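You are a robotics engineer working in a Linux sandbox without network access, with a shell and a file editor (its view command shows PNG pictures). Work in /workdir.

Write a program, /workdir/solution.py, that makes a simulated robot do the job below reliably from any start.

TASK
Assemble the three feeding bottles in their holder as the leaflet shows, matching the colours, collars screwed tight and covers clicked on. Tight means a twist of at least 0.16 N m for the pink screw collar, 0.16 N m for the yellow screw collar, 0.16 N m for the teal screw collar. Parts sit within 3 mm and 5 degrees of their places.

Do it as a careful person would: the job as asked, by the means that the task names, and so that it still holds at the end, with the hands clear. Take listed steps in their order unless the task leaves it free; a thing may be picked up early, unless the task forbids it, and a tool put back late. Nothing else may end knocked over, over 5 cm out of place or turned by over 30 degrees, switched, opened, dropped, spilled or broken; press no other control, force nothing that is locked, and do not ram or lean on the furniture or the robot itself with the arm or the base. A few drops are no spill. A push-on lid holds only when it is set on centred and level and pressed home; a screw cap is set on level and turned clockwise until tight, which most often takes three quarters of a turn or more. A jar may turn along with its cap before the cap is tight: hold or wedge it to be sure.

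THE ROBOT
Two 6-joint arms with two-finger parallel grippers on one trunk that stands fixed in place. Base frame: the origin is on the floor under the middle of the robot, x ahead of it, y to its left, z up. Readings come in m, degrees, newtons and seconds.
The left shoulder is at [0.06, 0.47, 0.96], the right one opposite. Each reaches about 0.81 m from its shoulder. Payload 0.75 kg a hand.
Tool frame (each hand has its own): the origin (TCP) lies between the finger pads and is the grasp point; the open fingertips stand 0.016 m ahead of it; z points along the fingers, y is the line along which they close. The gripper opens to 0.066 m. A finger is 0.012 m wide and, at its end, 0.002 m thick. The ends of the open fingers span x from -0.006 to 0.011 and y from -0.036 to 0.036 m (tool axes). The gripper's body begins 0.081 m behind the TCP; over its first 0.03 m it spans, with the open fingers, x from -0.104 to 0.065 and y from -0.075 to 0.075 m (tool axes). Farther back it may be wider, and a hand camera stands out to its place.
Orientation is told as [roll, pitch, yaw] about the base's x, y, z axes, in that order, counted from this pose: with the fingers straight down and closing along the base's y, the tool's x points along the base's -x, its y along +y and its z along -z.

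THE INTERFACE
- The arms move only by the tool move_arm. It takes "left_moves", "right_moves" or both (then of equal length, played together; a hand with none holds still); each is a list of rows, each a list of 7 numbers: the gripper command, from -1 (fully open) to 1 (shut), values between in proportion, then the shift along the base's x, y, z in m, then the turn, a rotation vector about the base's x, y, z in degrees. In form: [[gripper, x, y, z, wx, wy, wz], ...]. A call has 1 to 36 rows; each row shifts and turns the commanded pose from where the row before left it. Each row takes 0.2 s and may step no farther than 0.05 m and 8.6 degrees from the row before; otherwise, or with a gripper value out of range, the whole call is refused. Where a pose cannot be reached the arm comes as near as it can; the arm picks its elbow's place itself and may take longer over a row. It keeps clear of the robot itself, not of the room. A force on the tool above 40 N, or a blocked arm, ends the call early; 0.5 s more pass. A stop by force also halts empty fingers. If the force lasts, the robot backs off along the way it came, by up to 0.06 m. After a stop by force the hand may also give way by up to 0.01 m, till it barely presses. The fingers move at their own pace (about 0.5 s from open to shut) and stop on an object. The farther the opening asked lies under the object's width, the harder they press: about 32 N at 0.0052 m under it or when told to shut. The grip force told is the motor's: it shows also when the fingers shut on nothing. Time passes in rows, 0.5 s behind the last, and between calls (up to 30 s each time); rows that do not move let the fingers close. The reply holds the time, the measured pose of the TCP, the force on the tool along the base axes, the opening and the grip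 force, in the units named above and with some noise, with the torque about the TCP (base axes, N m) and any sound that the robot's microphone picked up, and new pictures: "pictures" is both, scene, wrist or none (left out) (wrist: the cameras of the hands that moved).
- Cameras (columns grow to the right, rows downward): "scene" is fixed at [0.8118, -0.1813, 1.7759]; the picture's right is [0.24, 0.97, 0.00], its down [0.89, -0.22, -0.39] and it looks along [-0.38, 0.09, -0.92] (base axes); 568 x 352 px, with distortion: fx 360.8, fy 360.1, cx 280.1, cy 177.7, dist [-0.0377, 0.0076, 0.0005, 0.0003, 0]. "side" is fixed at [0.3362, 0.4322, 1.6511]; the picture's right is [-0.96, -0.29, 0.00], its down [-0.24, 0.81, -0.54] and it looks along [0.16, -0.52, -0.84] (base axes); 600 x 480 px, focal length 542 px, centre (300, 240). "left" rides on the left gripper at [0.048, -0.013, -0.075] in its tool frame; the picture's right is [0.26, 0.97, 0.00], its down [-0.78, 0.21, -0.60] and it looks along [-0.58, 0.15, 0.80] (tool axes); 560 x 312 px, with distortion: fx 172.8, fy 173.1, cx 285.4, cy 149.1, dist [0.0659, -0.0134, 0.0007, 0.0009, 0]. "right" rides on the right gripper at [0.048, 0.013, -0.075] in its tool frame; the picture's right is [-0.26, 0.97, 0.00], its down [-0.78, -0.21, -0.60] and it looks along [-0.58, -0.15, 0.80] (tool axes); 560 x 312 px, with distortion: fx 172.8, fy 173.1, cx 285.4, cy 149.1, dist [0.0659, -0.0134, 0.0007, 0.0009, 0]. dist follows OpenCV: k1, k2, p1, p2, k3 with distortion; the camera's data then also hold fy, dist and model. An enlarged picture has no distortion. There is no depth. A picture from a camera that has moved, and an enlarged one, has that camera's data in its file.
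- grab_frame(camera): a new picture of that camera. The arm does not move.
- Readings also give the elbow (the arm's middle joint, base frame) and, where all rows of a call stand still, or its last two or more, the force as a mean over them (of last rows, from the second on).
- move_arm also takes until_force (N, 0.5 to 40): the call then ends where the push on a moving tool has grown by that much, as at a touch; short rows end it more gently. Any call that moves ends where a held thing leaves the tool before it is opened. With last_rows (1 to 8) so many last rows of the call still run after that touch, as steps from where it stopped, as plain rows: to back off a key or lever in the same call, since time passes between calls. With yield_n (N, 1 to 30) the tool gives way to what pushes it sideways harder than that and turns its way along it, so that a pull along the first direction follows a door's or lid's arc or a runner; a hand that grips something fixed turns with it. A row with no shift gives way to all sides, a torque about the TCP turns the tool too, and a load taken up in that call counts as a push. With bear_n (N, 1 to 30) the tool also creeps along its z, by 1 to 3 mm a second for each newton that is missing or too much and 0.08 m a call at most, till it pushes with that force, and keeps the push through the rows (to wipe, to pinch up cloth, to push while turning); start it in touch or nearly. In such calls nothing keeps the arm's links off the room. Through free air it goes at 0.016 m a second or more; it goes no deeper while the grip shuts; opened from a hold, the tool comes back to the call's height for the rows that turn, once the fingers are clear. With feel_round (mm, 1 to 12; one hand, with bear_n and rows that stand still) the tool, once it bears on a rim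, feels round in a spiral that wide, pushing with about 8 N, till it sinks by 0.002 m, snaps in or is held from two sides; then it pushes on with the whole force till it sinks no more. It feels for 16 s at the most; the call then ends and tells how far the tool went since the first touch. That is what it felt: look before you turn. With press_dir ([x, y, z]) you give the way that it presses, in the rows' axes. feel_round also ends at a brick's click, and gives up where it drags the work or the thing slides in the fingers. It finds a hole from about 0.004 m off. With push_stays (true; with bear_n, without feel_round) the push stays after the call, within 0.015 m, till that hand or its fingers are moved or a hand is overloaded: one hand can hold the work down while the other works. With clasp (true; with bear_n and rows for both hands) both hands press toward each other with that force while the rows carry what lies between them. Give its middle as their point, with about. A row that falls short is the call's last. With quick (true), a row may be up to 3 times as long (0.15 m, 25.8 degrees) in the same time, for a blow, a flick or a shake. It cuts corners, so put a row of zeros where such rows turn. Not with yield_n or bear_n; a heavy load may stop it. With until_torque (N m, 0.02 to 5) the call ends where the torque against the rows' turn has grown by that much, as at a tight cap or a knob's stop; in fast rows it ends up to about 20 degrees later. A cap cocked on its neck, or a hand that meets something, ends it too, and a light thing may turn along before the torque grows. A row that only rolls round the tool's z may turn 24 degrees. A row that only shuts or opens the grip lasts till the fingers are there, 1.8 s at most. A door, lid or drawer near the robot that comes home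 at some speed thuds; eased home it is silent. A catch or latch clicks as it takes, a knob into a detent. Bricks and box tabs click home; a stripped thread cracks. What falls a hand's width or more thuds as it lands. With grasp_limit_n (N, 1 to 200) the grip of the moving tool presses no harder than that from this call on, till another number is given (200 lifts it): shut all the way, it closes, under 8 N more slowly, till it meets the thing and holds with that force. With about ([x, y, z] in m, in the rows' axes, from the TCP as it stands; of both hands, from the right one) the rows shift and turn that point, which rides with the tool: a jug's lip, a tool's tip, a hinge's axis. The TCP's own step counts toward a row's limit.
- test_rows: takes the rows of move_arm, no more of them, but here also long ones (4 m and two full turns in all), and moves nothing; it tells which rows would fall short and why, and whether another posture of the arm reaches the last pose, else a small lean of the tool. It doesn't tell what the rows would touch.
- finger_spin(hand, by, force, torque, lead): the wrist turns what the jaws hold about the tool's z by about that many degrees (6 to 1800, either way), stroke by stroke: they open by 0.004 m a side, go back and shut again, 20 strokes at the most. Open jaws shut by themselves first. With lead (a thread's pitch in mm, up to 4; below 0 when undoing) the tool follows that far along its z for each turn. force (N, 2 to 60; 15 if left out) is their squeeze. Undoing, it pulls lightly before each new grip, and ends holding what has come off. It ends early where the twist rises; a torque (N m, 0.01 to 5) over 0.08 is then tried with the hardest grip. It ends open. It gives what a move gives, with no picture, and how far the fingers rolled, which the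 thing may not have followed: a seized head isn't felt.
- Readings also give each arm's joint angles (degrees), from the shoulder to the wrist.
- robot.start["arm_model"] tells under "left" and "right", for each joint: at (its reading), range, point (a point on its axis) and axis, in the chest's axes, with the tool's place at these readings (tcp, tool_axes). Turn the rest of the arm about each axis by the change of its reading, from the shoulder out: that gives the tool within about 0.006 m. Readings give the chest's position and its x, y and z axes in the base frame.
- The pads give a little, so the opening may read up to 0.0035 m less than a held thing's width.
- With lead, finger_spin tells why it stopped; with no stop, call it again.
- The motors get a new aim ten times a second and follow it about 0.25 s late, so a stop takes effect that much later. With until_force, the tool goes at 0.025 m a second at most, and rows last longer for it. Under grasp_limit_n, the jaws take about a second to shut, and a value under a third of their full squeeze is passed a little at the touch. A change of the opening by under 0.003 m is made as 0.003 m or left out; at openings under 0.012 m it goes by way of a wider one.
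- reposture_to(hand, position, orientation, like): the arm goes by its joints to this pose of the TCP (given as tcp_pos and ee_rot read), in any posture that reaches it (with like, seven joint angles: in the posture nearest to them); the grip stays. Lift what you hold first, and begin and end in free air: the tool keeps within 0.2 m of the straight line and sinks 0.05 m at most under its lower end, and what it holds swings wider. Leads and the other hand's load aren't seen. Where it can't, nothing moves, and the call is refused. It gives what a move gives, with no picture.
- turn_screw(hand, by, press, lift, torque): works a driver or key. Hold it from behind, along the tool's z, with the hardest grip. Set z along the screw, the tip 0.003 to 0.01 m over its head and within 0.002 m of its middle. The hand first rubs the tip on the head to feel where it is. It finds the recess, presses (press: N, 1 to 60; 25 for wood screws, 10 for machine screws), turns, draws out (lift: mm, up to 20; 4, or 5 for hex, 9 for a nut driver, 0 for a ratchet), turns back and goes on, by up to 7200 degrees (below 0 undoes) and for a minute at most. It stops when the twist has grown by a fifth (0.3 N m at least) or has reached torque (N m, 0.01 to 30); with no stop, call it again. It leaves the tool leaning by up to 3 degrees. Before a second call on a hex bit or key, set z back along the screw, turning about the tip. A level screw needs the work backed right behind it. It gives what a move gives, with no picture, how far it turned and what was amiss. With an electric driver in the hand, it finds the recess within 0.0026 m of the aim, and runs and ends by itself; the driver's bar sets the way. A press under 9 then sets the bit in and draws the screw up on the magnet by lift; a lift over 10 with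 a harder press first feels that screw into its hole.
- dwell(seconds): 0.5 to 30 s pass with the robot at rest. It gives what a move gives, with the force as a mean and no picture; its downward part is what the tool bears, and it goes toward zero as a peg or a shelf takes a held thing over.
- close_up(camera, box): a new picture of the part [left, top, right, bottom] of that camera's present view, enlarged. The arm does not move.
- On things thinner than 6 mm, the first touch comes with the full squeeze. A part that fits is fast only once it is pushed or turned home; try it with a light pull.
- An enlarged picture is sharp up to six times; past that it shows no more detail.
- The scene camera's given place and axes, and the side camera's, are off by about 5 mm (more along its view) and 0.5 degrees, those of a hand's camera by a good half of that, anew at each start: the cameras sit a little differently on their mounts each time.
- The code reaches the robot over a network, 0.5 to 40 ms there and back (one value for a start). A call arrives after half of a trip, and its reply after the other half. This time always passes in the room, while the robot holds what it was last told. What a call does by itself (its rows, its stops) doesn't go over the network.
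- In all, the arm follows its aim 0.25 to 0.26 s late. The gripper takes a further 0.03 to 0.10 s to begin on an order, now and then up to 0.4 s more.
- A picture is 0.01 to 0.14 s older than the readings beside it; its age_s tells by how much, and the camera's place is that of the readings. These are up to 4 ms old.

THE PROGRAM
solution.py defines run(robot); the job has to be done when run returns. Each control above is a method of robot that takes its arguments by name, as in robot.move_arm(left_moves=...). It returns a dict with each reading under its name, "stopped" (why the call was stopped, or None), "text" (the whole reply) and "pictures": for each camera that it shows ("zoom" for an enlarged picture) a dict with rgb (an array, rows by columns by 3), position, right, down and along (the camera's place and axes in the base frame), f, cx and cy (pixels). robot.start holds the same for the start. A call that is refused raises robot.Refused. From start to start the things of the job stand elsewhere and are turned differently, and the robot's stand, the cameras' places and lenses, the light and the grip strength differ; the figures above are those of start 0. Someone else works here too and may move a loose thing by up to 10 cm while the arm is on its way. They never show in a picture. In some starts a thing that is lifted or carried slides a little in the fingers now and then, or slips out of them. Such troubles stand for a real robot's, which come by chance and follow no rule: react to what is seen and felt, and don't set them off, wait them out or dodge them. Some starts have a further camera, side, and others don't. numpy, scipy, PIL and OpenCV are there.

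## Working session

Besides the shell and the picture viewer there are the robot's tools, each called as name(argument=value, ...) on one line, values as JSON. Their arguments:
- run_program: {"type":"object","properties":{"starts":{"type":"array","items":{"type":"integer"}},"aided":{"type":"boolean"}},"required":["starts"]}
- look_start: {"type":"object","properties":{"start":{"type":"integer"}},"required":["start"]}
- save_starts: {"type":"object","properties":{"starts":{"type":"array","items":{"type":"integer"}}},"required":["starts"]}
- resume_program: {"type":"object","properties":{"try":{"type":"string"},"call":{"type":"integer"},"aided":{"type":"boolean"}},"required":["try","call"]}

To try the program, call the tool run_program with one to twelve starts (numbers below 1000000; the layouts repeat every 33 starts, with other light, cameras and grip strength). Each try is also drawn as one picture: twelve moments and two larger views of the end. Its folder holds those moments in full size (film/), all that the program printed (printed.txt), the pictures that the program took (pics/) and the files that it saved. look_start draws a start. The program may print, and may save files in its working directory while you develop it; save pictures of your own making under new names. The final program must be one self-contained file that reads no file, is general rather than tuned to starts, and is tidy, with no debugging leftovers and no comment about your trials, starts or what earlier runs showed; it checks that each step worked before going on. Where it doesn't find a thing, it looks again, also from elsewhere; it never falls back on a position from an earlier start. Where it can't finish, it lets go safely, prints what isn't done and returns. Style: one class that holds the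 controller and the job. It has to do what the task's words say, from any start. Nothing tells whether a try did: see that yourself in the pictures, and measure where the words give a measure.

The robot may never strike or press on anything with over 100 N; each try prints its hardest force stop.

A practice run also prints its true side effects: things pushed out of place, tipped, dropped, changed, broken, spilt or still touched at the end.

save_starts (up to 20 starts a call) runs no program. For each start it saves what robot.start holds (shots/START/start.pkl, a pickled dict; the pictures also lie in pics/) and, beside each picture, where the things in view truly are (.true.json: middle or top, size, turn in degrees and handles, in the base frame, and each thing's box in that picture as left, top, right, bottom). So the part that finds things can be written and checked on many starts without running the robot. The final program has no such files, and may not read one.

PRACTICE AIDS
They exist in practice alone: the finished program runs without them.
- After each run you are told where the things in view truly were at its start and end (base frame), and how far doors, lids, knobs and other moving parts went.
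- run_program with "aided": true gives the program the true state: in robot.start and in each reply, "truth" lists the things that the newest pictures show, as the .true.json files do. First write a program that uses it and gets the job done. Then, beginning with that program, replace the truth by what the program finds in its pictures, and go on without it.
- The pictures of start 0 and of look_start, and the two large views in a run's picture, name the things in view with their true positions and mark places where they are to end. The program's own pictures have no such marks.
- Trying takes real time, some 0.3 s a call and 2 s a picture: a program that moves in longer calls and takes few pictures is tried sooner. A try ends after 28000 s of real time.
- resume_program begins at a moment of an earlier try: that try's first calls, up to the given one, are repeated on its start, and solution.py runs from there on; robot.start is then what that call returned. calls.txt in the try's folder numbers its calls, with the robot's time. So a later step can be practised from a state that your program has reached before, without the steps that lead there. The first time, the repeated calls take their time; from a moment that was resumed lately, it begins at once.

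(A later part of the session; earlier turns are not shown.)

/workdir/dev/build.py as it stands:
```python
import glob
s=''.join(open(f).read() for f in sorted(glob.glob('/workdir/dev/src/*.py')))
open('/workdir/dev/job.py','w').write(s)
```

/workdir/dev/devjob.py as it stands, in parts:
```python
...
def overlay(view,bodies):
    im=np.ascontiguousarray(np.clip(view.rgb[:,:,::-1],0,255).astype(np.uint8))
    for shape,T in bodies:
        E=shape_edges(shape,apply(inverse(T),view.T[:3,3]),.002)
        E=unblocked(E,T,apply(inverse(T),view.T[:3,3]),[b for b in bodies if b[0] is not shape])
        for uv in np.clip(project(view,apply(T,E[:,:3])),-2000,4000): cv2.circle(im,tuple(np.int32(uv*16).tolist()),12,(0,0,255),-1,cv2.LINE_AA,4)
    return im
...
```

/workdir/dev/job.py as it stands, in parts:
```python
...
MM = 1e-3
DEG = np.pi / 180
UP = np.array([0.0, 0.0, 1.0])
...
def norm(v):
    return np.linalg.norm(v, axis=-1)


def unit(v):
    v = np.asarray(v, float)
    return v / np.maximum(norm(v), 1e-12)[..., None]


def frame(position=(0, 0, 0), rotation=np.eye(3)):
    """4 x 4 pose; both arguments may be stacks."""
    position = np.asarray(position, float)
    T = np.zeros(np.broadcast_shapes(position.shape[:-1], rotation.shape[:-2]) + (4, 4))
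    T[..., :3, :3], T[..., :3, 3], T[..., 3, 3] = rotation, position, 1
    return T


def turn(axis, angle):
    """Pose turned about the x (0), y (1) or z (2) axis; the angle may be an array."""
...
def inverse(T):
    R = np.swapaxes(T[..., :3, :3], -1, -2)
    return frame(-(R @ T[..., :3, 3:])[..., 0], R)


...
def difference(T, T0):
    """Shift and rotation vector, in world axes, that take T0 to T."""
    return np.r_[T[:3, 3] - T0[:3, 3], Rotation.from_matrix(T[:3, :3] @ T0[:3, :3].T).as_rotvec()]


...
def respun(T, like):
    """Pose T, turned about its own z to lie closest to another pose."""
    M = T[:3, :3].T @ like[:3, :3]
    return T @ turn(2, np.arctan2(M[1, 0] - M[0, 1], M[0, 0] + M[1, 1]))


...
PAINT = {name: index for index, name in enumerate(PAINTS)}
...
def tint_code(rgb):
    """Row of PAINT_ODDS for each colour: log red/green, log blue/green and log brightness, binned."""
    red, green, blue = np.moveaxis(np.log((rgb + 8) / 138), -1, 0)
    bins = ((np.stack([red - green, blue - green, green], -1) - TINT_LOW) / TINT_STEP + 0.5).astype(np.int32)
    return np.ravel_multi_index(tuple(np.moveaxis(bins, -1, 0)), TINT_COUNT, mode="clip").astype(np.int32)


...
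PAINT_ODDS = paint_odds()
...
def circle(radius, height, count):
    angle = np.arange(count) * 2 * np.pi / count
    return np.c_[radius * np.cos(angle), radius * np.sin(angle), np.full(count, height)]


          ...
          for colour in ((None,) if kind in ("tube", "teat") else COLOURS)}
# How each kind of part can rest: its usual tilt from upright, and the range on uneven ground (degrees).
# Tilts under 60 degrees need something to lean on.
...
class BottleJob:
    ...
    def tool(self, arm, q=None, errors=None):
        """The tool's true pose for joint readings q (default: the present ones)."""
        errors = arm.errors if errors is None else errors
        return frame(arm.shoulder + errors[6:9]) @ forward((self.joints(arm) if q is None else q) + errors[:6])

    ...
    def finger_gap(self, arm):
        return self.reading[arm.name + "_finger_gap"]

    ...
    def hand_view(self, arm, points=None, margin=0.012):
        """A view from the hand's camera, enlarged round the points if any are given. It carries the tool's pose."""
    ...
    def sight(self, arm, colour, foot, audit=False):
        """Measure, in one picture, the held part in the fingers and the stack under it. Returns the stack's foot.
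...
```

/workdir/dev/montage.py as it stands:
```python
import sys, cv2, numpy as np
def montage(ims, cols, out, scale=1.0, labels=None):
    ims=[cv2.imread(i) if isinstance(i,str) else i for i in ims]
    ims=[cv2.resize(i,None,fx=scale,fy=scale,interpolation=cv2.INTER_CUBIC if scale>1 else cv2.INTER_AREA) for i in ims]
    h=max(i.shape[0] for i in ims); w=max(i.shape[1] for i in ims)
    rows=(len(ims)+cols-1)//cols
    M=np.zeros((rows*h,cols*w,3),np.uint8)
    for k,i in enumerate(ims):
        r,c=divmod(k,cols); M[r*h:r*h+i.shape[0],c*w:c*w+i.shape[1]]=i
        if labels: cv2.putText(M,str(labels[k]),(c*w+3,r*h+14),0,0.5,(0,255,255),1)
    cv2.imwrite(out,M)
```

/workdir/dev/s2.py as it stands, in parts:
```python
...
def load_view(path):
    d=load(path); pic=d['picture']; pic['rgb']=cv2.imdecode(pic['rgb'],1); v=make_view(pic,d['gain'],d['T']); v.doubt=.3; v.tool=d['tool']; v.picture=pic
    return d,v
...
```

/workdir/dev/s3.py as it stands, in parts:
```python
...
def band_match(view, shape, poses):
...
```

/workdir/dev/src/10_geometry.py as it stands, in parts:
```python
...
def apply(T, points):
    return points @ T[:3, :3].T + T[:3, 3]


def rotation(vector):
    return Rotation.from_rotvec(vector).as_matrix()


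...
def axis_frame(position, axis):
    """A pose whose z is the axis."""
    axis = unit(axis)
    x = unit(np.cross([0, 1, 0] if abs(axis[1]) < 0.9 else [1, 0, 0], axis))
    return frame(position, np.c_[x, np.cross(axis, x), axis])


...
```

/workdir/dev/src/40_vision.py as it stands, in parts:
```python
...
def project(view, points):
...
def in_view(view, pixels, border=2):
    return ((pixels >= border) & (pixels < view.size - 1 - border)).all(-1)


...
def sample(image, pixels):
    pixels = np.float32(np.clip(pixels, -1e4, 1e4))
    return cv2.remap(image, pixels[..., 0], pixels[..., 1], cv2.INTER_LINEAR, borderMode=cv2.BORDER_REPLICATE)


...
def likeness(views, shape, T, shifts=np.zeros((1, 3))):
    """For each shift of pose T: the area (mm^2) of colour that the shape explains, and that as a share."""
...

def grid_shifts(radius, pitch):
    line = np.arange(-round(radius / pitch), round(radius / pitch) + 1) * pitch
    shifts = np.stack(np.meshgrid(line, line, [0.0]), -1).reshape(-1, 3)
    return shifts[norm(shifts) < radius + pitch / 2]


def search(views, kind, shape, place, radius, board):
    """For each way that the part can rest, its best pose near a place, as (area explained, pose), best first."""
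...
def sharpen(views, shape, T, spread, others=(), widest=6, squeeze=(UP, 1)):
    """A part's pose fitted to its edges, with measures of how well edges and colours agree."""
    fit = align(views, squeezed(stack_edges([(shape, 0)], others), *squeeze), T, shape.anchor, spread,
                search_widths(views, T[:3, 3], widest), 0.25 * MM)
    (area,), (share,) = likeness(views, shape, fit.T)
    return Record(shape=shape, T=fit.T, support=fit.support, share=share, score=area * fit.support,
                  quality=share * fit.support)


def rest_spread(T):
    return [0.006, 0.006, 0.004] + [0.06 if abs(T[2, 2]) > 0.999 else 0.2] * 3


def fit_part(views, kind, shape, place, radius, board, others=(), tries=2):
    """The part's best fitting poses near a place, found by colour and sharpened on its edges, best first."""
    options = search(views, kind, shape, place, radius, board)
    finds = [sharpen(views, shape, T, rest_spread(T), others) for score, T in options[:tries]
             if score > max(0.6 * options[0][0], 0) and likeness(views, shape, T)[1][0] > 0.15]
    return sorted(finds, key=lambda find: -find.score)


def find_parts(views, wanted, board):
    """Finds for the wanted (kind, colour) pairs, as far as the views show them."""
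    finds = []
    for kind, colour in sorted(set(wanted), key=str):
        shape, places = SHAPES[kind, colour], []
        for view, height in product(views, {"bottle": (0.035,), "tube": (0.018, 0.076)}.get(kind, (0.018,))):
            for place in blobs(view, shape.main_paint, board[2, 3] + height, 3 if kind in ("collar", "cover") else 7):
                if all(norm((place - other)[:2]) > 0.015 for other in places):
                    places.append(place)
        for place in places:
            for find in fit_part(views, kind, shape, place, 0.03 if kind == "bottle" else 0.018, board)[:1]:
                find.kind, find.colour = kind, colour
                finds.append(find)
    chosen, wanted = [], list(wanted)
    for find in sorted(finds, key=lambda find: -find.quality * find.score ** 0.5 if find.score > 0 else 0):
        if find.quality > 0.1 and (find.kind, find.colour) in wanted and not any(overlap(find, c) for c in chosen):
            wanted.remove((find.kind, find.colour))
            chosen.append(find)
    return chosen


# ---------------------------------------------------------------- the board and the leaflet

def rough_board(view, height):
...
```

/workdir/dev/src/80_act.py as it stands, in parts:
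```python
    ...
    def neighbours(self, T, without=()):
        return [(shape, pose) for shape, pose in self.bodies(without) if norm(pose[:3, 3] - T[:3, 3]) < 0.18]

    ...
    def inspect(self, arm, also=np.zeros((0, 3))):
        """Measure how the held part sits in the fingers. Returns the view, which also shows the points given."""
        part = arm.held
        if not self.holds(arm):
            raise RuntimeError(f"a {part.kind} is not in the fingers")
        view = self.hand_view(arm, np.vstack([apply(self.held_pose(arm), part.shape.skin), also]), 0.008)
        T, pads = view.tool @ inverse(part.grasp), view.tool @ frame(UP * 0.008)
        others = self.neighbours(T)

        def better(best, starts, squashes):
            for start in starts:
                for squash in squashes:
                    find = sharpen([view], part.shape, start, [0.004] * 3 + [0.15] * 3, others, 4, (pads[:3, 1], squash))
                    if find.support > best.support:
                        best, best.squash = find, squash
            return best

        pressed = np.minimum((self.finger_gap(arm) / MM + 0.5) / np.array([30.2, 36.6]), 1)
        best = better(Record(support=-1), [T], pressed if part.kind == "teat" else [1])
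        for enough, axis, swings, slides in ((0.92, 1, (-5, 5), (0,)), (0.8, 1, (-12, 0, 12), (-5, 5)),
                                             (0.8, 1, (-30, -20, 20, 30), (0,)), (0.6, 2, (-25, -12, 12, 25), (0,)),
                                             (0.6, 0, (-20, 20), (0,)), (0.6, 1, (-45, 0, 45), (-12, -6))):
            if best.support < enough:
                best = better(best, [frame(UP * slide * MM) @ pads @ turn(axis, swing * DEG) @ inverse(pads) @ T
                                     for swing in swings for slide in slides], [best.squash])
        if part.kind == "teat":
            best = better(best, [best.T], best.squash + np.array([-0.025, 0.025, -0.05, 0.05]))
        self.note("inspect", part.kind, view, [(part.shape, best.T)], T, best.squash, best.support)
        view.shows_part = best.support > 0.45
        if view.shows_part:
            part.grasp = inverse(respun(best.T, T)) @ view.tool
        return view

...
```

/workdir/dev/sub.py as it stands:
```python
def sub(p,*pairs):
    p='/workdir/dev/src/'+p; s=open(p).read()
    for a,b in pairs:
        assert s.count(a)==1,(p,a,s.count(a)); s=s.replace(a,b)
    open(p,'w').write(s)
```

View /workdir/dev/v/m1.png

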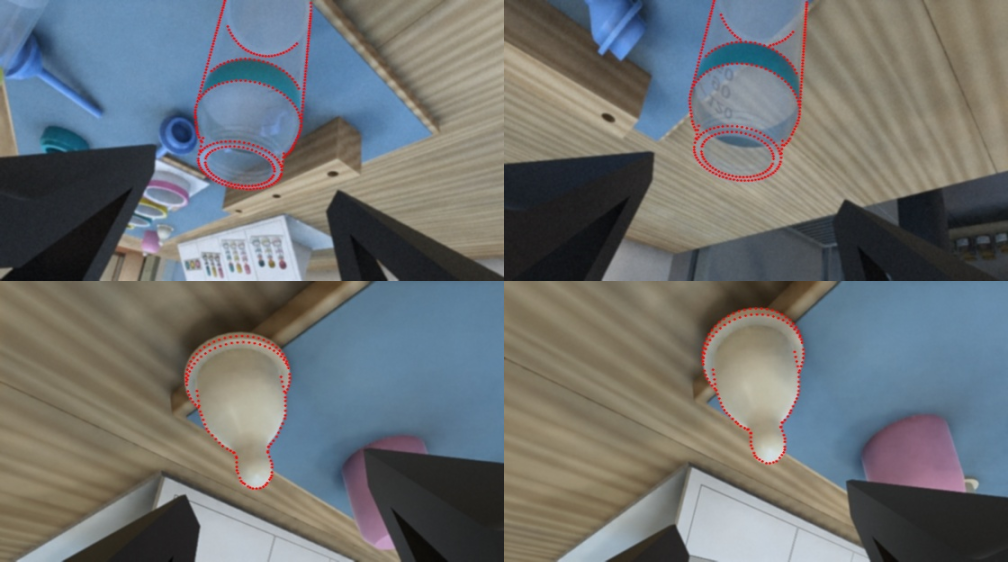

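```bash
cd /workdir/dev; cp -r src src_0345; cat > e1.py <<'EOF'
from sub import sub
sub('30_shapes.py',
('''# How each kind of part can rest''','''# Circles of points on a bottle's coloured band (weight 1) and on the clear wall beside it.
BAND = np.vstack([np.c_[circle(radius * MM, height * MM, 24), np.full(24, weight)] for radius, height, weight in
                  ((25, 66, -1.5), (25, 72, 1), (25, 76, 1), (25, 80, 1), (24, 86, -1.5))])
# How each kind of part can rest'''))
sub('40_vision.py',
('''def grid_shifts(''','''def band_match(views, shape, poses):
    """How well the coloured band of a bottle at each pose covers its colour: 1 at best, 0.4 if out of sight."""
    turned = np.swapaxes(poses[:, :3, :3], 1, 2)
    points, outward = BAND[:, :3] @ turned + poses[:, None, :3, 3], unit(BAND[:, :3] * [1, 1, 0]) @ turned
    hits, count = 1.2, 3
    for view in views:
        pixels = project(view, points)
        facing = (outward * unit(view.T[:3, 3] - points)).sum(-1) > 0.2
        seen = facing * in_view(view, pixels) * sample(view.seen, pixels)
        hits += (seen * PAINT_ODDS[tint_code(sample(view.rgb, pixels)), shape.paint.max()]) @ BAND[:, 3]
        count += seen @ (BAND[:, 3] > 0)
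    return hits / count


def grid_shifts('''),
('''    (area,), (share,) = likeness(views, shape, fit.T)
    return Record(shape=shape, T=fit.T, support=fit.support, share=share, score=area * fit.support,
                  quality=share * fit.support)
''','''    (area,), (share,) = likeness(views, shape, fit.T)
    support = fit.support
    if shape.main_paint == PAINT["glass"]:
        support *= np.clip(band_match(views, shape, fit.T[None])[0] / 0.55, 0, 1)
    return Record(shape=shape, T=fit.T, support=support, share=share, score=area * support, quality=share * support)


def slid_poses(view, shape, T, pads):
    """Poses that a part may have slid or swung to between the finger pads, the likeliest by its colours first."""
    options = []
    for swing in np.arange(-90, 91, 7.5) * DEG:
        swung = pads @ turn(1, swing) @ inverse(pads) @ T
        axis = swung[:3, 2]
        along = (pads[:3, 3] - swung[:3, 3]) @ axis - np.arange(0, shape.height, 3 * MM)
        shifts = (along[:, None, None] * axis + np.arange(-6, 7, 3)[:, None] * MM * np.cross(axis, pads[:3, 1]))
        shifts = shifts.reshape(-1, 3)
        glass = shape.main_paint == PAINT["glass"]
        scores = band_match([view], shape, frame(shifts) @ swung) if glass else likeness([view], shape, swung, shifts)[0]
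        options.append((scores.max(), frame(shifts[scores.argmax()]) @ swung))
    return [pose for _, pose in sorted(options, key=lambda option: -option[0])]


def fit_held(view, kind, shape, T, gap, others):
    """The best fit of a part that a hand holds, expected at pose T. A teat is squashed by the fingers."""
    def better(best, starts, squashes):
        for start, squash in product(starts, squashes):
            find = sharpen([view], shape, start, [0.004] * 3 + [0.15] * 3, others, 4, (pads[:3, 1], squash))
            if find.support > best.support:
                best, best.squash = find, squash
        return best

    pads = view.tool @ frame(UP * 0.008)
    pressed = np.minimum((gap / MM + 0.5) / np.array([30.2, 36.6]), 1)
    best = better(Record(support=-1), [T], pressed if kind == "teat" else [1])
    for enough, axis, swings, slides in ((0.92, 1, (-5, 5), (0,)), (0.8, 1, (-12, 0, 12), (-5, 5)),
                                         (0.8, 1, (-30, -20, 20, 30), (0,)), (0.6, 2, (-25, -12, 12, 25), (0,)),
                                         (0.6, 0, (-20, 20), (0,))):
        if best.support < enough:
            best = better(best, [frame(UP * slide * MM) @ pads @ turn(axis, swing * DEG) @ inverse(pads) @ T
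                                 for swing in swings for slide in slides], [best.squash])
    if best.support < 0.78:
        best = better(best, slid_poses(view, shape, T, pads)[:8], [best.squash])
    if kind == "teat":
        best = better(best, [best.T], best.squash + np.array([-0.025, 0.025, -0.05, 0.05]))
    return best
'''))
EOF
python e1.py; python build.py; cat > s4.py <<'EOF'
from s2 import *
import job,time
kind=sys.argv[1]; out=[]
for f in sorted(glob.glob('../runs/02[12]_*/v/*_inspect_%s.pkl'%kind)):
    d,v=load_view(f); shape,T=d['bodies'][0]; P=d['prior']
    others=[b for b in d['all'] if norm(b[1][:3,3]-P[:3,3])<.18]
    gap=d.get('gap',.03); 
    old=sharpen([v],shape,T,[.001]*3+[.02]*3,others,1,(v.tool[:3,1],min(1,(gap/MM+.5)/30.2) if kind=='teat' else 1))
    if old.support>.8: out.append((old.support,None)); continue
    t=time.time(); b=fit_held(v,kind,shape,P,gap,others)
    dd=difference(respun(b.T,T)@frame(shape.anchor),T@frame(shape.anchor))
    print(f[17:20]+'/'+f[23:27],'old %.2f new %.2f gap %.0f'%(old.support,b.support,gap/MM),'moved %.0f mm %.0f deg'%(norm(dd[:3])/MM,norm(dd[3:])/DEG),'%.1fs'%(time.time()-t))
    out.append((old.support,1)); cv2.imwrite('v/h_%s_%s.jpg'%(f[17:20],f[23:27]),overlay(v,[(shape,b.T)]))
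print(len(out),sum(o[1] is None for o in out))
EOF
python s4.py bottle
```

```text
100/0060 old 0.69 new 0.73 gap 49 moved 3 mm 1 deg 0.5s
100/0062 old 0.75 new 0.78 gap 49 moved 4 mm 1 deg 0.5s
100/0064 old 0.72 new 0.72 gap 49 moved 0 mm 0 deg 0.5s
100/0068 old 0.75 new 0.77 gap 49 moved 0 mm 0 deg 0.5s
100/0084 old 0.73 new 0.76 gap 49 moved 11 mm 5 deg 0.5s
100/0086 old 0.73 new 0.74 gap 49 moved 0 mm 0 deg 0.5s
100/0088 old 0.22 new 0.73 gap 49 moved 14 mm 8 deg 0.6s
100/0108 old 0.67 new 0.66 gap 49 moved 0 mm 0 deg 0.5s
100/0110 old 0.61 new 0.62 gap 49 moved 0 mm 0 deg 0.5s
100/0112 old 0.40 new 0.64 gap 49 moved 5 mm 1 deg 0.5s
100/0115 old 0.80 new 0.75 gap 49 moved 0 mm 0 deg 0.5s
102/0081 old 0.66 new 0.66 gap 48 moved 0 mm 0 deg 0.5s
102/0083 old 0.65 new 0.65 gap 48 moved 11 mm 6 deg 0.5s
102/0085 old 0.67 new 0.69 gap 48 moved 0 mm 0 deg 0.5s
102/0087 old 0.74 new 0.75 gap 48 moved 0 mm 0 deg 0.5s
102/0100 old 0.68 new 0.80 gap 47 moved 1 mm 4 deg 0.0s
102/0102 old 0.57 new 0.61 gap 47 moved 7 mm 15 deg 0.5s
102/0104 old 0.59 new 0.59 gap 47 moved 0 mm 0 deg 0.5s
104/0103 old 0.63 new 0.64 gap 47 moved 0 mm 0 deg 0.4s
107/0062 old 0.80 new 0.80 gap 49 moved 0 mm 0 deg 0.2s
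107/0066 old 0.77 new 0.78 gap 49 moved 1 mm 0 deg 0.5s
107/0083 old 0.71 new 0.70 gap 48 moved 0 mm 0 deg 0.5s
107/0085 old 0.79 new 0.78 gap 48 moved 0 mm 0 deg 0.2s
107/0091 old 0.78 new 0.77 gap 49 moved 0 mm 0 deg 0.5s
107/0108 old 0.77 new 0.77 gap 48 moved 0 mm 0 deg 0.5s
107/0110 old 0.79 new 0.79 gap 48 moved 0 mm 0 deg 0.2s
107/0113 old 0.76 new 0.77 gap 48 moved 0 mm 0 deg 0.5s
108/0059 old 0.72 new 0.80 gap 49 moved 2 mm 3 deg 0.4s
108/0061 old 0.72 new 0.74 gap 49 moved 0 mm 0 deg 0.4s
108/0063 old 0.79 new 0.78 gap 49 moved 6 mm 9 deg 0.5s
108/0105 old 0.62 new 0.68 gap 49 moved 4 mm 5 deg 0.4s
108/0123 old 0.78 new 0.76 gap 49 moved 0 mm 0 deg 0.5s
108/0125 old 0.76 new 0.77 gap 49 moved 0 mm 0 deg 0.6s
108/0127 old 0.73 new 0.73 gap 49 moved 0 mm 0 deg 0.6s
109/0129 old 0.70 new 0.70 gap 48 moved 0 mm 0 deg 0.5s
109/0131 old 0.73 new 0.78 gap 48 moved 0 mm 0 deg 0.5s
109/0135 old 0.78 new 0.79 gap 48 moved 0 mm 0 deg 0.3s
109/0150 old 0.79 new 0.79 gap 49 moved 0 mm 0 deg 0.2s
109/0152 old 0.76 new 0.76 gap 49 moved 0 mm 0 deg 0.5s
109/0154 old 0.79 new 0.79 gap 49 moved 0 mm 0 deg 0.2s
110/0060 old 0.75 new 0.76 gap 49 moved 5 mm 5 deg 0.5s
110/0062 old 0.79 new 0.78 gap 49 moved 0 mm 0 deg 0.5s
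110/0064 old 0.76 new 0.76 gap 49 moved 0 mm 0 deg 0.5s
110/0087 old 0.80 new 0.82 gap 49 moved 0 mm 0 deg 0.1s
110/0089 old 0.77 new 0.77 gap 49 moved 0 mm 0 deg 0.5s
110/0114 old 0.80 new 0.82 gap 49 moved 0 mm 0 deg 0.1s
111/0065 old 0.79 new 0.80 gap 49 moved 0 mm 0 deg 0.1s
112/0062 old 0.70 new 0.69 gap 48 moved 0 mm 0 deg 0.4s
112/0064 old 0.66 new 0.67 gap 48 moved 0 mm 0 deg 0.5s
112/0066 old 0.73 new 0.73 gap 48 moved 0 mm 0 deg 0.4s
112/0070 old 0.76 new 0.76 gap 48 moved 0 mm 0 deg 0.5s
112/0094 old 0.77 new 0.76 gap 49 moved 0 mm 0 deg 0.5s
112/0096 old 0.76 new 0.75 gap 49 moved 0 mm 0 deg 0.5s
112/0100 old 0.79 new 0.79 gap 49 moved 0 mm 0 deg 0.3s
112/0135 old 0.78 new 0.78 gap 49 moved 0 mm 0 deg 0.3s
112/0137 old 0.77 new 0.77 gap 49 moved 0 mm 0 deg 0.5s
113/0061 old 0.06 new 0.58 gap 36 moved 32 mm 10 deg 0.6s
113/0063 old 0.13 new 0.64 gap 36 moved 31 mm 5 deg 0.6s
113/0069 old 0.04 new 0.64 gap 36 moved 28 mm 3 deg 0.6s
113/0075 old 0.06 new 0.64 gap 36 moved 24 mm 12 deg 0.6s
113/0077 old 0.06 new 0.66 gap 36 moved 22 mm 3 deg 0.6s
113/0108 old 0.00 new 0.75 gap 49 moved 5 mm 1 deg 0.5s
113/0189 old 0.16 new 0.58 gap 50 moved 12 mm 28 deg 0.6s
113/0192 old 0.00 new 0.67 gap 50 moved 6 mm 12 deg 0.5s
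113/0194 old 0.12 new 0.64 gap 50 moved 5 mm 5 deg 0.6s
113/0198 old 0.01 new 0.62 gap 49 moved 10 mm 26 deg 0.5s
114/0086 old 0.75 new 0.76 gap 49 moved 1 mm 0 deg 0.4s
114/0110 old 0.75 new 0.73 gap 49 moved 0 mm 0 deg 0.5s
114/0112 old 0.77 new 0.77 gap 49 moved 8 mm 7 deg 0.4s
177 108
```

```bash
cd /workdir/dev; python -c "
from montage import *
import glob
L=[]
for r,n in (('100','0084'),('108','0063'),('114','0112'),('113','0063'),('113','0194'),('102','0102')):
    L+=[glob.glob('../runs/02*_start%s/v/%s_inspect_bottle.jpg'%(r,n))[0],'v/h_%s_%s.jpg'%(r,n)]
montage(L,4,'v/m1.png',0.72)"
```

```text
(no output)
```

View /workdir/dev/v/m1.png

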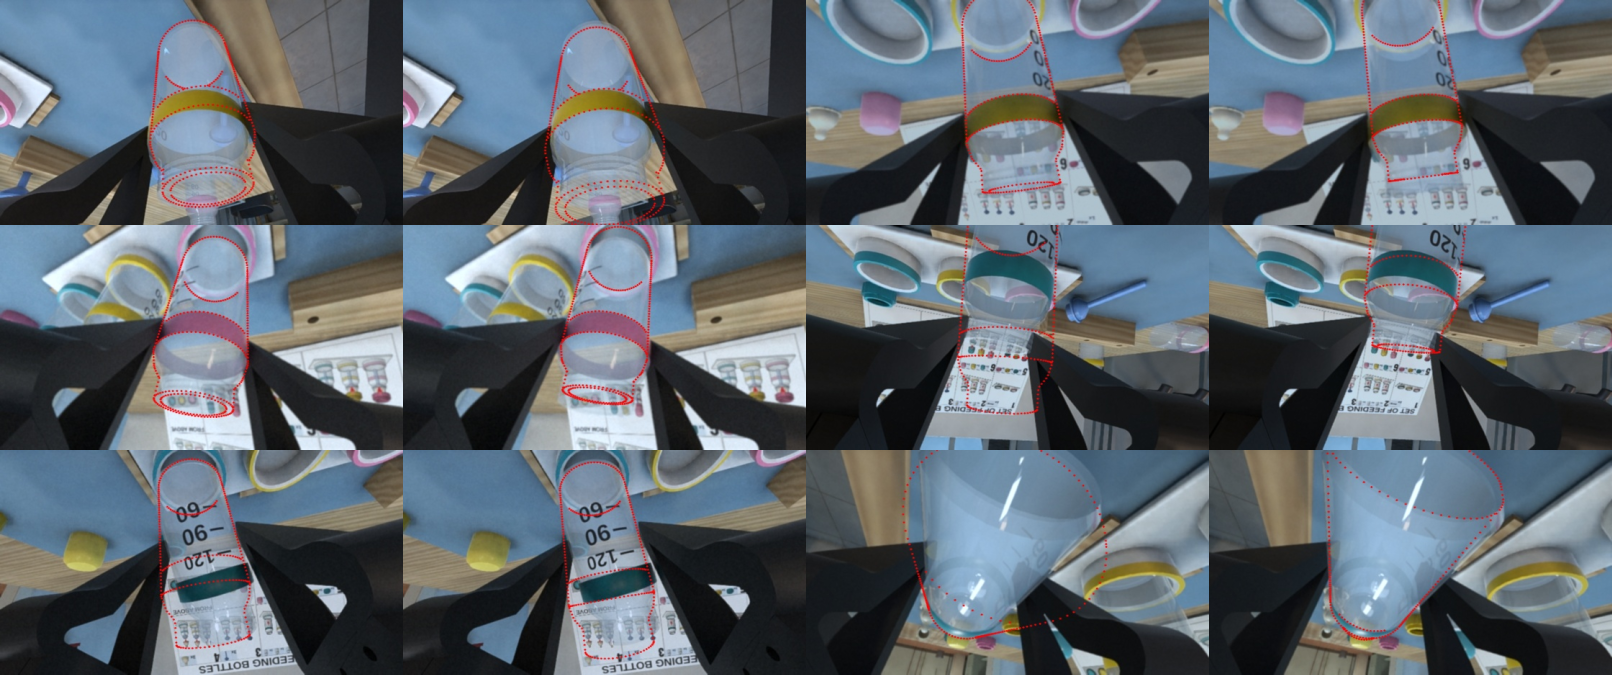

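```bash
cd /workdir/dev; cat > e2.py <<'EOF'
from sub import sub
sub('40_vision.py',
('''        support *= np.clip(band_match(views, shape, fit.T[None])[0] / 0.55, 0, 1)
''','''        support *= np.interp(band_match(views, shape, fit.T[None])[0], (0, 0.5, 0.8), (0, 0.88, 1))
'''),
('''            if find.support > best.support:
                best, best.squash = find, squash
''','''            change = difference(respun(find.T, T) @ frame(shape.anchor), T @ frame(shape.anchor))
            find.merit = find.support - min(5 * norm(change[:3]) + 0.2 * norm(change[3:]), 0.1)
            if find.merit > best.merit:
                best, best.squash = find, squash
'''),
('better(Record(support=-1), [T]','better(Record(merit=-1), [T]'))
EOF
python e2.py; python build.py; python - <<'EOF'
from s2 import *
for n in ('0194','0198','0189'):
    d,v=load_view('../runs/022_start113/v/%s_inspect_bottle.pkl'%n); shape,T=d['bodies'][0]; pads=v.tool@frame(UP*.008)
    for P in slid_poses(v,shape,d['prior'],pads)[:6]:
        f=sharpen([v],shape,P,[.004]*3+[.15]*3,(),4); G=inverse(v.tool)@P; H=inverse(v.tool)@f.T
        print(n,band_match([v],shape,np.array([P,f.T])).round(2),'%.2f'%f.support,(apply(G,UP*.076)*1e3).round(),G[:3,2].round(2),(apply(H,UP*.076)*1e3).round(),H[:3,2].round(2))
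d,v=load_view('../runs/022_start113/v/0194_inspect_bottle.pkl')
print(v.rgb[185,290],v.rgb[175,270],PAINT_ODDS[v.code[185,290]].round(2),d['gain'])
EOF
```

```text
0194 [0.78 0.78] 0.47 [-20.  -3.  -0.] [-0.91 -0.01 -0.4 ] [-20.  -3.  -0.] [-0.91  0.   -0.42]
0194 [0.77 0.78] 0.53 [-23.  -3.  -2.] [-0.85 -0.01 -0.52] [-23.  -3.  -2.] [-0.82 -0.   -0.57]
0194 [0.76 0.77] 0.56 [-22.  -3.  -5.] [-0.78 -0.01 -0.63] [-21.  -2.  -5.] [-0.77 -0.01 -0.63]
0194 [0.72 0.73] 0.60 [-22.  -3. -10.] [-0.69 -0.01 -0.72] [-22.  -3. -10.] [-0.68  0.   -0.73]
0194 [0.72 0.69] 0.46 [-22.  -3.   5.] [-0.96 -0.01 -0.28] [-23.  -3.   6.] [-0.96 -0.02 -0.28]
0194 [0.62 0.61] 0.41 [-15.  -3.   3.] [-0.99 -0.01 -0.15] [-15.  -3.   2.] [-0.99  0.01 -0.15]
0198 [0.83 0.83] 0.55 [-24.  -2.  -0.] [-0.89  0.   -0.46] [-24.  -2.  -0.] [-0.87  0.02 -0.49]
0198 [0.81 0.81] 0.56 [-25.  -2.   3.] [-0.94  0.   -0.34] [-25.  -2.   3.] [-0.93  0.   -0.37]
0198 [0.77 0.8 ] 0.63 [-23.  -2.  -3.] [-0.82  0.   -0.57] [-24.  -2.  -3.] [-0.82  0.02 -0.57]
0198 [0.77 0.77] 0.62 [-23.  -2.  -8.] [-0.74  0.   -0.68] [-23.  -2.  -8.] [-0.74  0.   -0.67]
0198 [0.67 0.68] 0.45 [-14.  -2.  -3.] [-0.98  0.   -0.22] [-12.  -2.  -4.] [-0.97  0.01 -0.26]
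0198 [0.6  0.65] 0.52 [-23.  -2. -13.] [-0.64  0.   -0.77] [-22.  -2. -14.] [-0.63 -0.   -0.78]
0189 [0.84 0.83] 0.58 [-26.  -3.   2.] [-0.87  0.01 -0.5 ] [-26.  -3.   3.] [-0.87 -0.   -0.5 ]
0189 [0.77 0.82] 0.51 [-23.  -3.  -3.] [-0.79  0.01 -0.61] [-24.  -2.  -4.] [-0.79  0.03 -0.62]
0189 [0.75 0.75] 0.52 [-25.  -3.  -6.] [-0.71  0.01 -0.71] [-24.  -3.  -7.] [-0.69  0.02 -0.72]
0189 [0.75 0.75] 0.54 [-26.  -3.   6.] [-0.92  0.01 -0.38] [-26.  -3.   6.] [-0.92  0.   -0.39]
0189 [0.68 0.69] 0.51 [-18.  -3.   2.] [-0.97  0.01 -0.26] [-17.  -4.   1.] [-0.96  0.01 -0.27]
0189 [0.64 0.75] 0.51 [-23.  -3.  -9.] [-0.61  0.01 -0.79] [-24.  -3.  -9.] [-0.63  0.02 -0.78]
[31.746 69.179 76.625] [137.925 153.607 171.006] [1.   0.   0.   0.   0.   0.   0.   0.   0.   0.   0.   0.77 0.   0.   0.92] [0.861 0.906 1.033]
```

```bash
cd /workdir/dev; python - <<'EOF'
from s2 import *
from montage import montage
L=[]
for n in ('0189','0194'):
    d,v=load_view('../runs/022_start113/v/%s_inspect_bottle.pkl'%n); L.append(v.rgb[:,:,::-1].clip(0,255).astype(np.uint8)); G=inverse(v.tool)@d['prior']; print((apply(G,UP*.076)*1e3).round(),G[:3,2].round(2))
montage(L,2,'v/m1.png',1.3)
EOF
grep -E "^ +(17[7-9]|18[0-9]|19[0-9]|20[0-3]) " ../runs/022_start113/log.txt | cut -c1-175
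```

```text
[-20.  -3.  -9.] [-0.71  0.01 -0.71]
[-10.  -3. -16.] [-0.48 -0.01 -0.88]
 177   220  surveyed 14 of 15 pcov:t0/q0.88 tcov:t0/q0.84 ycov:t1/q0.81 tbot:t89/q0.55 pbot:t88/q0.51 tcol:t0/q0.78 pcol:t24/q0.75 tub:t79/q0.78 ycol:t0/q0.72 tub:t79/q0.73 tu
 177   220  plan right 0.557 True 50.000 45.000
 179   253  locate bottle d [-1.4  0.1  0.6 -0.1  0.5 -0.5] 0.77 0.85 at [-96.6  84.   25.5] tilt 88.0
 181   254  locate bottle d [ 0.4 -0.1 -0.2  0.1 -0.3 -0.1] 0.67 0.82 at [-96.2  84.   25.3] tilt 88.3
 186   260  gripped 49.900 15.200 [ 1.9 -3.   5.6]
 189   262  inspect bottle d [ 0.4 -0.2  5.4 -2.4 12.7 -1.3] 1.00 0.65 in hand [ -9.6  -3.  -12.3] axis [-0.531 -0.005 -0.847]
 189   262  seat cost 2 [32.1 32.1]
 192   271  inspect bottle d [-0.   0.5 -0.4  0.  -3.4  0.1] 1.00 0.69 in hand [ -8.4  -2.6 -12.6] axis [-0.479 -0.006 -0.878]
 192   271  stack teal d [-1.4 -0.6 -0.3 -0.  -0.1  0. ] 193.00 0.88 at [ 23.6 -80.6   8.7] tilt 0.1
 194   272  inspect bottle d [ 0.5  0.2  0.1 -0.5  3.8  0. ] 1.00 0.67 in hand [-10.   -2.2 -11.8] axis [-0.536  0.002 -0.844]
 194   272  stack teal d [ 0.1  0.  -0.1 -0.  -0.1 -0. ] 213.00 0.82 at [ 23.7 -80.6   8.9] tilt 0.1
 196   274  lined [ 0.2  0.1 -1.9 -0.5  0.2 -0.9]
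 198   276  inspect bottle d [ -1.7   0.6  -5.7   1.  -10.9   0.1] 1.00 0.67 in hand [-2.2 -1.8 -9.6] axis [-0.367 -0.011 -0.93 ]
 198   276  stack teal d [-0.1  0.1 -0.7  0.  -0.  -0. ] 272.00 0.81 at [ 23.6 -80.4   8.3] tilt 0.0
 198   276  down [-2.2  0.5 10.6] [2.0, 2.4, 6.9]
 203   280  stack teal d [ 0.1 -0.2 -0.9  0.  -0.   0. ] 164.00 0.85 at [ 23.6 -80.6   8.1] tilt 0.0
 203   280  seated bottle d [-21.1   0.1   2.5  -0.  -24.5  -0. ] 0.25 0.75 at [ 24.5 -80.5  15.3] tilt 24.5
 203   280  MISHAP the bottle of the teal bottle does not sit well @ advance:1909 seat:1767
 203   280  ===== bottle 3 real 722 cpu 184
```

View /workdir/dev/v/m1.png

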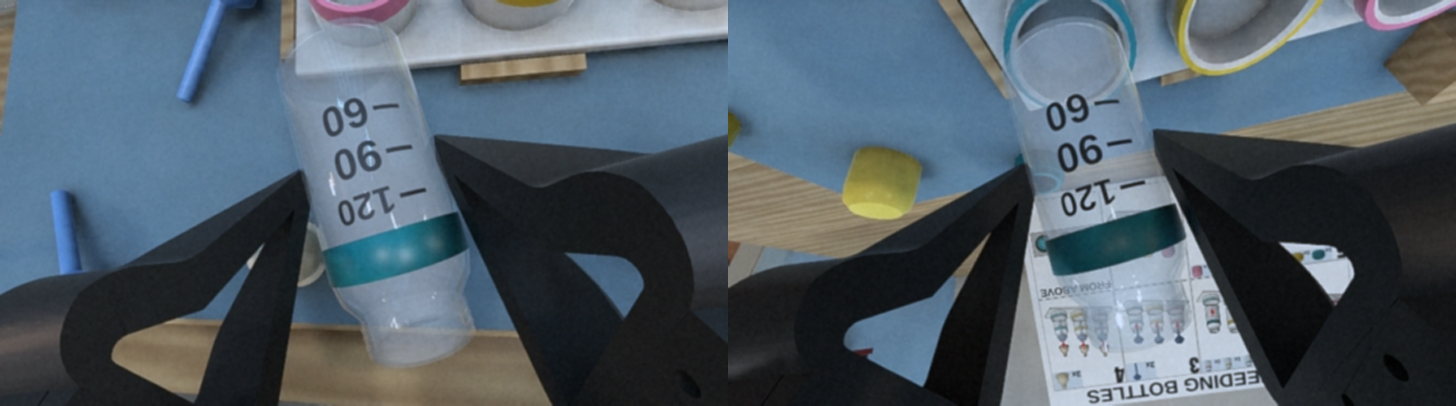

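```bash
cd /workdir/dev; python - <<'EOF'
from sub import sub
sub('40_vision.py',('np.arange(-6, 7, 3)[:, None]','np.arange(-12, 13, 3)[:, None]'))
EOF
python build.py; python - <<'EOF'
from s2 import *
for n in ('0194','0189'):
    d,v=load_view('../runs/022_start113/v/%s_inspect_bottle.pkl'%n); shape,T=d['bodies'][0]; pads=v.tool@frame(UP*.008)
    for P in slid_poses(v,shape,d['prior'],pads)[:8]:
        f=sharpen([v],shape,P,[.004]*3+[.15]*3,(),4); G=inverse(v.tool)@P; H=inverse(v.tool)@f.T
        print(n,band_match([v],shape,np.array([P,f.T])).round(2),'%.2f'%f.support,(apply(G,UP*.076)*1e3).round(),G[:3,2].round(2),(apply(H,UP*.076)*1e3).round(),H[:3,2].round(2))
EOF
python s4.py bottle | awk '$9>2 || $11>2'
```

```text
0194 [0.84 0.83] 0.57 [-25.  -3.   1.] [-0.85 -0.01 -0.52] [-25.  -2.   0.] [-0.85  0.01 -0.53]
0194 [0.82 0.83] 0.57 [-25.  -3.   4.] [-0.91 -0.01 -0.4 ] [-25.  -3.   4.] [-0.9   0.   -0.44]
0194 [0.79 0.78] 0.67 [-28.  -3.  -2.] [-0.78 -0.01 -0.63] [-26.  -3.  -3.] [-0.76  0.01 -0.65]
0194 [0.74 0.75] 0.54 [-26.  -3.  -6.] [-0.69 -0.01 -0.72] [-26.  -2.  -6.] [-0.7  -0.01 -0.72]
0194 [0.72 0.69] 0.46 [-22.  -3.   5.] [-0.96 -0.01 -0.28] [-23.  -3.   6.] [-0.96 -0.02 -0.28]
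0194 [0.66 0.69] 0.52 [-24.  -3.  -9.] [-0.59 -0.01 -0.81] [-24.  -3. -10.] [-0.61 -0.02 -0.79]
0194 [0.62 0.61] 0.41 [-15.  -3.   3.] [-0.99 -0.01 -0.15] [-15.  -3.   2.] [-0.99  0.01 -0.15]
0194 [0.6  0.65] 0.55 [ 5. -2.  3.] [ 0.81 -0.01 -0.59] [ 5. -2.  4.] [ 0.81 -0.02 -0.58]
0189 [0.84 0.83] 0.58 [-26.  -3.   2.] [-0.87  0.01 -0.5 ] [-26.  -3.   3.] [-0.87 -0.   -0.5 ]
0189 [0.83 0.84] 0.59 [-31.  -3.   2.] [-0.79  0.01 -0.61] [-30.  -3.   2.] [-0.79  0.   -0.61]
0189 [0.81 0.85] 0.51 [-30.  -3.  -2.] [-0.71  0.01 -0.71] [-30.  -2.  -1.] [-0.71  0.01 -0.71]
0189 [0.79 0.72] 0.49 [-28.  -3.  -6.] [-0.61  0.01 -0.79] [-29.  -2.  -7.] [-0.61  0.01 -0.8 ]
0189 [0.75 0.75] 0.54 [-26.  -3.   6.] [-0.92  0.01 -0.38] [-26.  -3.   6.] [-0.92  0.   -0.39]
0189 [0.68 0.69] 0.51 [-18.  -3.   2.] [-0.97  0.01 -0.26] [-17.  -4.   1.] [-0.96  0.01 -0.27]
0189 [0.62 0.61] 0.47 [-25.  -3. -13.] [-0.5   0.01 -0.87] [-26.  -3. -13.] [-0.51  0.03 -0.86]
0189 [0.58 0.3 ] 0.26 [-15.  -3.  30.] [-0.79  0.01  0.61] [-14.  -3.  32.] [-0.77  0.03  0.63]
100/0060 old 0.67 new 0.73 gap 49 moved 3 mm 1 deg 0.6s
100/0062 old 0.73 new 0.78 gap 49 moved 4 mm 1 deg 0.6s
100/0064 old 0.68 new 0.69 gap 49 moved 1 mm 4 deg 0.6s
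100/0088 old 0.21 new 0.70 gap 49 moved 5 mm 1 deg 0.6s
100/0112 old 0.38 new 0.64 gap 49 moved 5 mm 1 deg 0.7s
102/0083 old 0.59 new 0.61 gap 48 moved 1 mm 4 deg 0.6s
102/0085 old 0.63 new 0.67 gap 48 moved 5 mm 0 deg 0.6s
102/0100 old 0.65 new 0.77 gap 47 moved 1 mm 4 deg 0.4s
102/0102 old 0.55 new 0.59 gap 47 moved 7 mm 15 deg 0.5s
109/0129 old 0.66 new 0.68 gap 48 moved 1 mm 4 deg 0.4s
109/0173 old 0.76 new 0.78 gap 48 moved 1 mm 3 deg 0.2s
112/0064 old 0.66 new 0.66 gap 48 moved 4 mm 4 deg 0.4s
113/0061 old 0.06 new 0.53 gap 36 moved 32 mm 10 deg 0.5s
113/0063 old 0.13 new 0.62 gap 36 moved 31 mm 2 deg 0.5s
113/0069 old 0.03 new 0.64 gap 36 moved 28 mm 3 deg 0.5s
113/0075 old 0.06 new 0.64 gap 36 moved 24 mm 12 deg 0.5s
113/0077 old 0.06 new 0.64 gap 36 moved 22 mm 3 deg 0.5s
113/0108 old 0.00 new 0.72 gap 49 moved 5 mm 1 deg 0.5s
113/0189 old 0.15 new 0.56 gap 50 moved 11 mm 15 deg 0.6s
113/0192 old 0.00 new 0.65 gap 50 moved 14 mm 27 deg 0.6s
113/0194 old 0.11 new 0.67 gap 50 moved 11 mm 17 deg 0.7s
113/0198 old 0.01 new 0.65 gap 49 moved 14 mm 32 deg 0.7s
```

```bash
cd /workdir/dev; python - <<'EOF'
from s2 import *
from montage import montage
d,v=load_view('../runs/022_start113/v/0189_inspect_bottle.pkl'); shape,T=d['bodies'][0]; pads=v.tool@frame(UP*.008)
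L=[];R=[]
rng=np.random.default_rng(0)
for k in range(400):
    a=rng.uniform(-20,50)*DEG; P=v.tool@axis_frame(np.array([rng.uniform(-38,-18),-3,rng.uniform(-8,12)])*MM,[-np.cos(a),0,-np.sin(a)])@frame(-UP*.076)
    if band_match([v],shape,P[None])[0]<.6: continue
    f=sharpen([v],shape,P,[.004]*3+[.15]*3,(),4); R.append(f)
R.sort(key=lambda f:-f.support)
for f in R[:4]:
    H=inverse(v.tool)@f.T; print('%.2f'%f.support,(apply(H,UP*.076)*1e3).round(),H[:3,2].round(2)); L.append(overlay(v,[(shape,f.T)])[:,170:420])
montage(L,4,'v/m1.png',1.5)
EOF
```

```text
0.64 [-25.  -2.  -2.] [-0.79  0.03 -0.62]
0.64 [-25.  -2.  -2.] [-0.78  0.03 -0.62]
0.61 [-27.  -2.   2.] [-0.78  0.02 -0.62]
0.60 [-28.  -3.   6.] [-0.84  0.01 -0.55]
```

View /workdir/dev/v/m1.png

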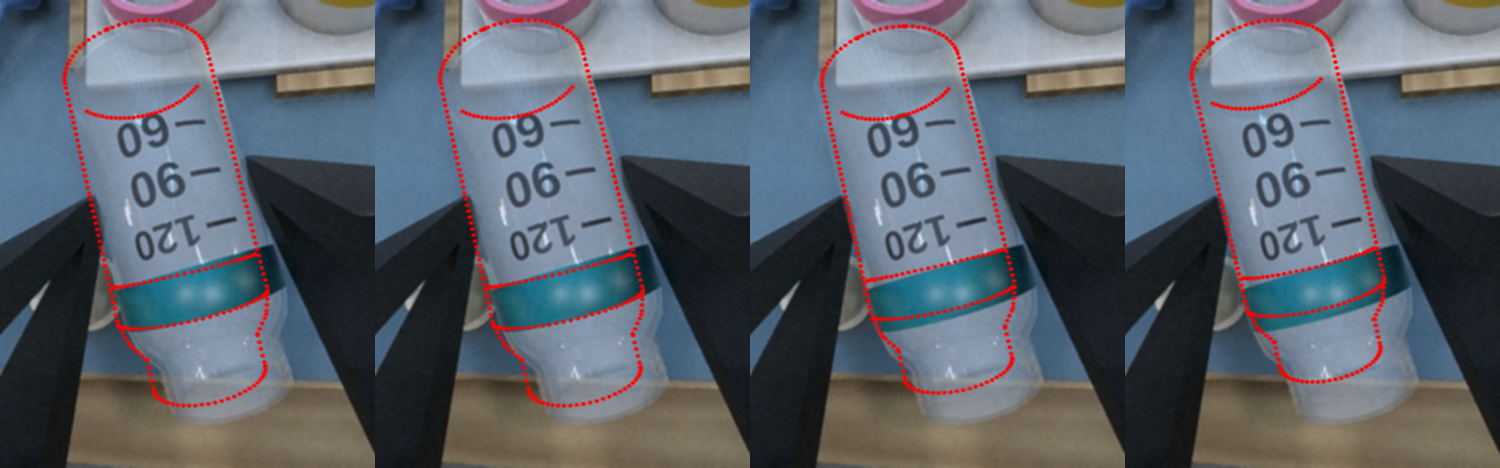

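```bash
cd /workdir/dev; grep -h "inspect" ../runs/022_*/log.txt | python -c "
import sys,re,numpy as np,collections
D=collections.defaultdict(list)
for l in sys.stdin:
    m=re.search(r'inspect (\w+) d .*\] (\S+) (\S+) in hand \[(.*?)\] axis \[(.*?)\]',l)
    if m and float(m[3])>.75: D[m[1]].append([float(m[4].split()[1]),float(m[5].split()[1])])
for k,v in D.items(): print(k,len(v),np.percentile(v,[2,10,50,90,98],axis=0).T.round(2))"
python - <<'EOF'
from sub import sub
sub('40_vision.py',('''def slid_poses(''','''def centred(T, pads):
    """The pose that a part takes when the finger pads close across its axis and square it between them."""
    axis, closing = T[:3, 2], pads[:3, 1]
    if abs(axis @ closing) > 0.6:
        return T
    nearest = T[:3, 3] + axis * ((pads[:3, 3] - T[:3, 3]) @ axis)
    squared = rotation(np.cross(axis, unit(axis - closing * (axis @ closing))))
    return frame(nearest + closing * ((pads[:3, 3] - nearest) @ closing), squared) @ frame(-nearest) @ T


def slid_poses('''),
('''    best = better(Record(merit=-1), [T], pressed if kind == "teat" else [1])
''','''    starts, T = [T], centred(T, pads)
    best = better(Record(merit=-1), starts + [T], pressed if kind == "teat" else [1])
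'''))
sub('80_act.py',('''        T, pads = view.tool @ inverse(part.grasp), view.tool @ frame(UP * 0.008)
        others = self.neighbours(T)

        def better(best, starts, squashes):
            for start in starts:
                for squash in squashes:
                    find = sharpen([view], part.shape, start, [0.004] * 3 + [0.15] * 3, others, 4, (pads[:3, 1], squash))
                    if find.support > best.support:
                        best, best.squash = find, squash
            return best

        pressed = np.minimum((self.finger_gap(arm) / MM + 0.5) / np.array([30.2, 36.6]), 1)
        best = better(Record(support=-1), [T], pressed if part.kind == "teat" else [1])
        for enough, axis, swings, slides in ((0.92, 1, (-5, 5), (0,)), (0.8, 1, (-12, 0, 12), (-5, 5)),
                                             (0.8, 1, (-30, -20, 20, 30), (0,)), (0.6, 2, (-25, -12, 12, 25), (0,)),
                                             (0.6, 0, (-20, 20), (0,)), (0.6, 1, (-45, 0, 45), (-12, -6))):
            if best.support < enough:
                best = better(best, [frame(UP * slide * MM) @ pads @ turn(axis, swing * DEG) @ inverse(pads) @ T
                                     for swing in swings for slide in slides], [best.squash])
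        if part.kind == "teat":
            best = better(best, [best.T], best.squash + np.array([-0.025, 0.025, -0.05, 0.05]))
''','''        T = view.tool @ inverse(part.grasp)
        best = fit_held(view, part.kind, part.shape, T, self.finger_gap(arm), self.neighbours(T))
        if best.support < 0.55:
            view = self.hand_view(arm)
            best = fit_held(view, part.kind, part.shape, T, self.finger_gap(arm), self.neighbours(T))
'''))
EOF
python build.py;python s4.py bottle | awk '{n++; s+=$5} $5<.7 || $9>4 || $11>4; END{print s/n}'
```

```text
bottle 82 [[-1.68 -1.5  -0.25  0.5   0.6 ]
 [-0.02 -0.02  0.    0.02  0.02]]
tube 88 [[-1.43 -1.4  -0.5   0.9   1.2 ]
 [-0.05 -0.02 -0.01  0.03  0.07]]
teat 246 [[-1.6  -1.4  -0.7   0.35  0.6 ]
 [-0.03 -0.02  0.    0.02  0.04]]
100/0068 old 0.75 new 0.89 gap 49 moved 5 mm 0 deg 0.5s
100/0088 old 0.21 new 0.78 gap 49 moved 6 mm 1 deg 0.3s
100/0108 old 0.62 new 0.69 gap 49 moved 1 mm 1 deg 0.5s
100/0110 old 0.61 new 0.70 gap 49 moved 5 mm 4 deg 0.6s
100/0112 old 0.38 new 0.64 gap 49 moved 5 mm 1 deg 0.6s
102/0102 old 0.55 new 0.62 gap 47 moved 7 mm 15 deg 0.5s
102/0104 old 0.57 new 0.67 gap 47 moved 5 mm 9 deg 0.5s
107/0085 old 0.79 new 0.78 gap 48 moved 3 mm 6 deg 0.5s
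109/0129 old 0.66 new 0.66 gap 48 moved 0 mm 0 deg 0.5s
112/0064 old 0.66 new 0.66 gap 48 moved 4 mm 4 deg 0.5s
113/0061 old 0.06 new 0.75 gap 36 moved 32 mm 8 deg 0.6s
113/0063 old 0.13 new 0.73 gap 36 moved 31 mm 8 deg 0.6s
113/0069 old 0.03 new 0.77 gap 36 moved 27 mm 8 deg 0.6s
113/0075 old 0.06 new 0.81 gap 36 moved 23 mm 9 deg 0.5s
113/0077 old 0.06 new 0.83 gap 36 moved 23 mm 8 deg 0.5s
113/0108 old 0.00 new 0.84 gap 49 moved 5 mm 1 deg 0.1s
113/0189 old 0.15 new 0.70 gap 50 moved 7 mm 18 deg 0.4s
113/0192 old 0.00 new 0.62 gap 50 moved 6 mm 24 deg 0.5s
113/0194 old 0.11 new 0.62 gap 50 moved 7 mm 18 deg 0.5s
113/0198 old 0.01 new 0.67 gap 49 moved 14 mm 28 deg 0.4s
177 106
0.752222
```

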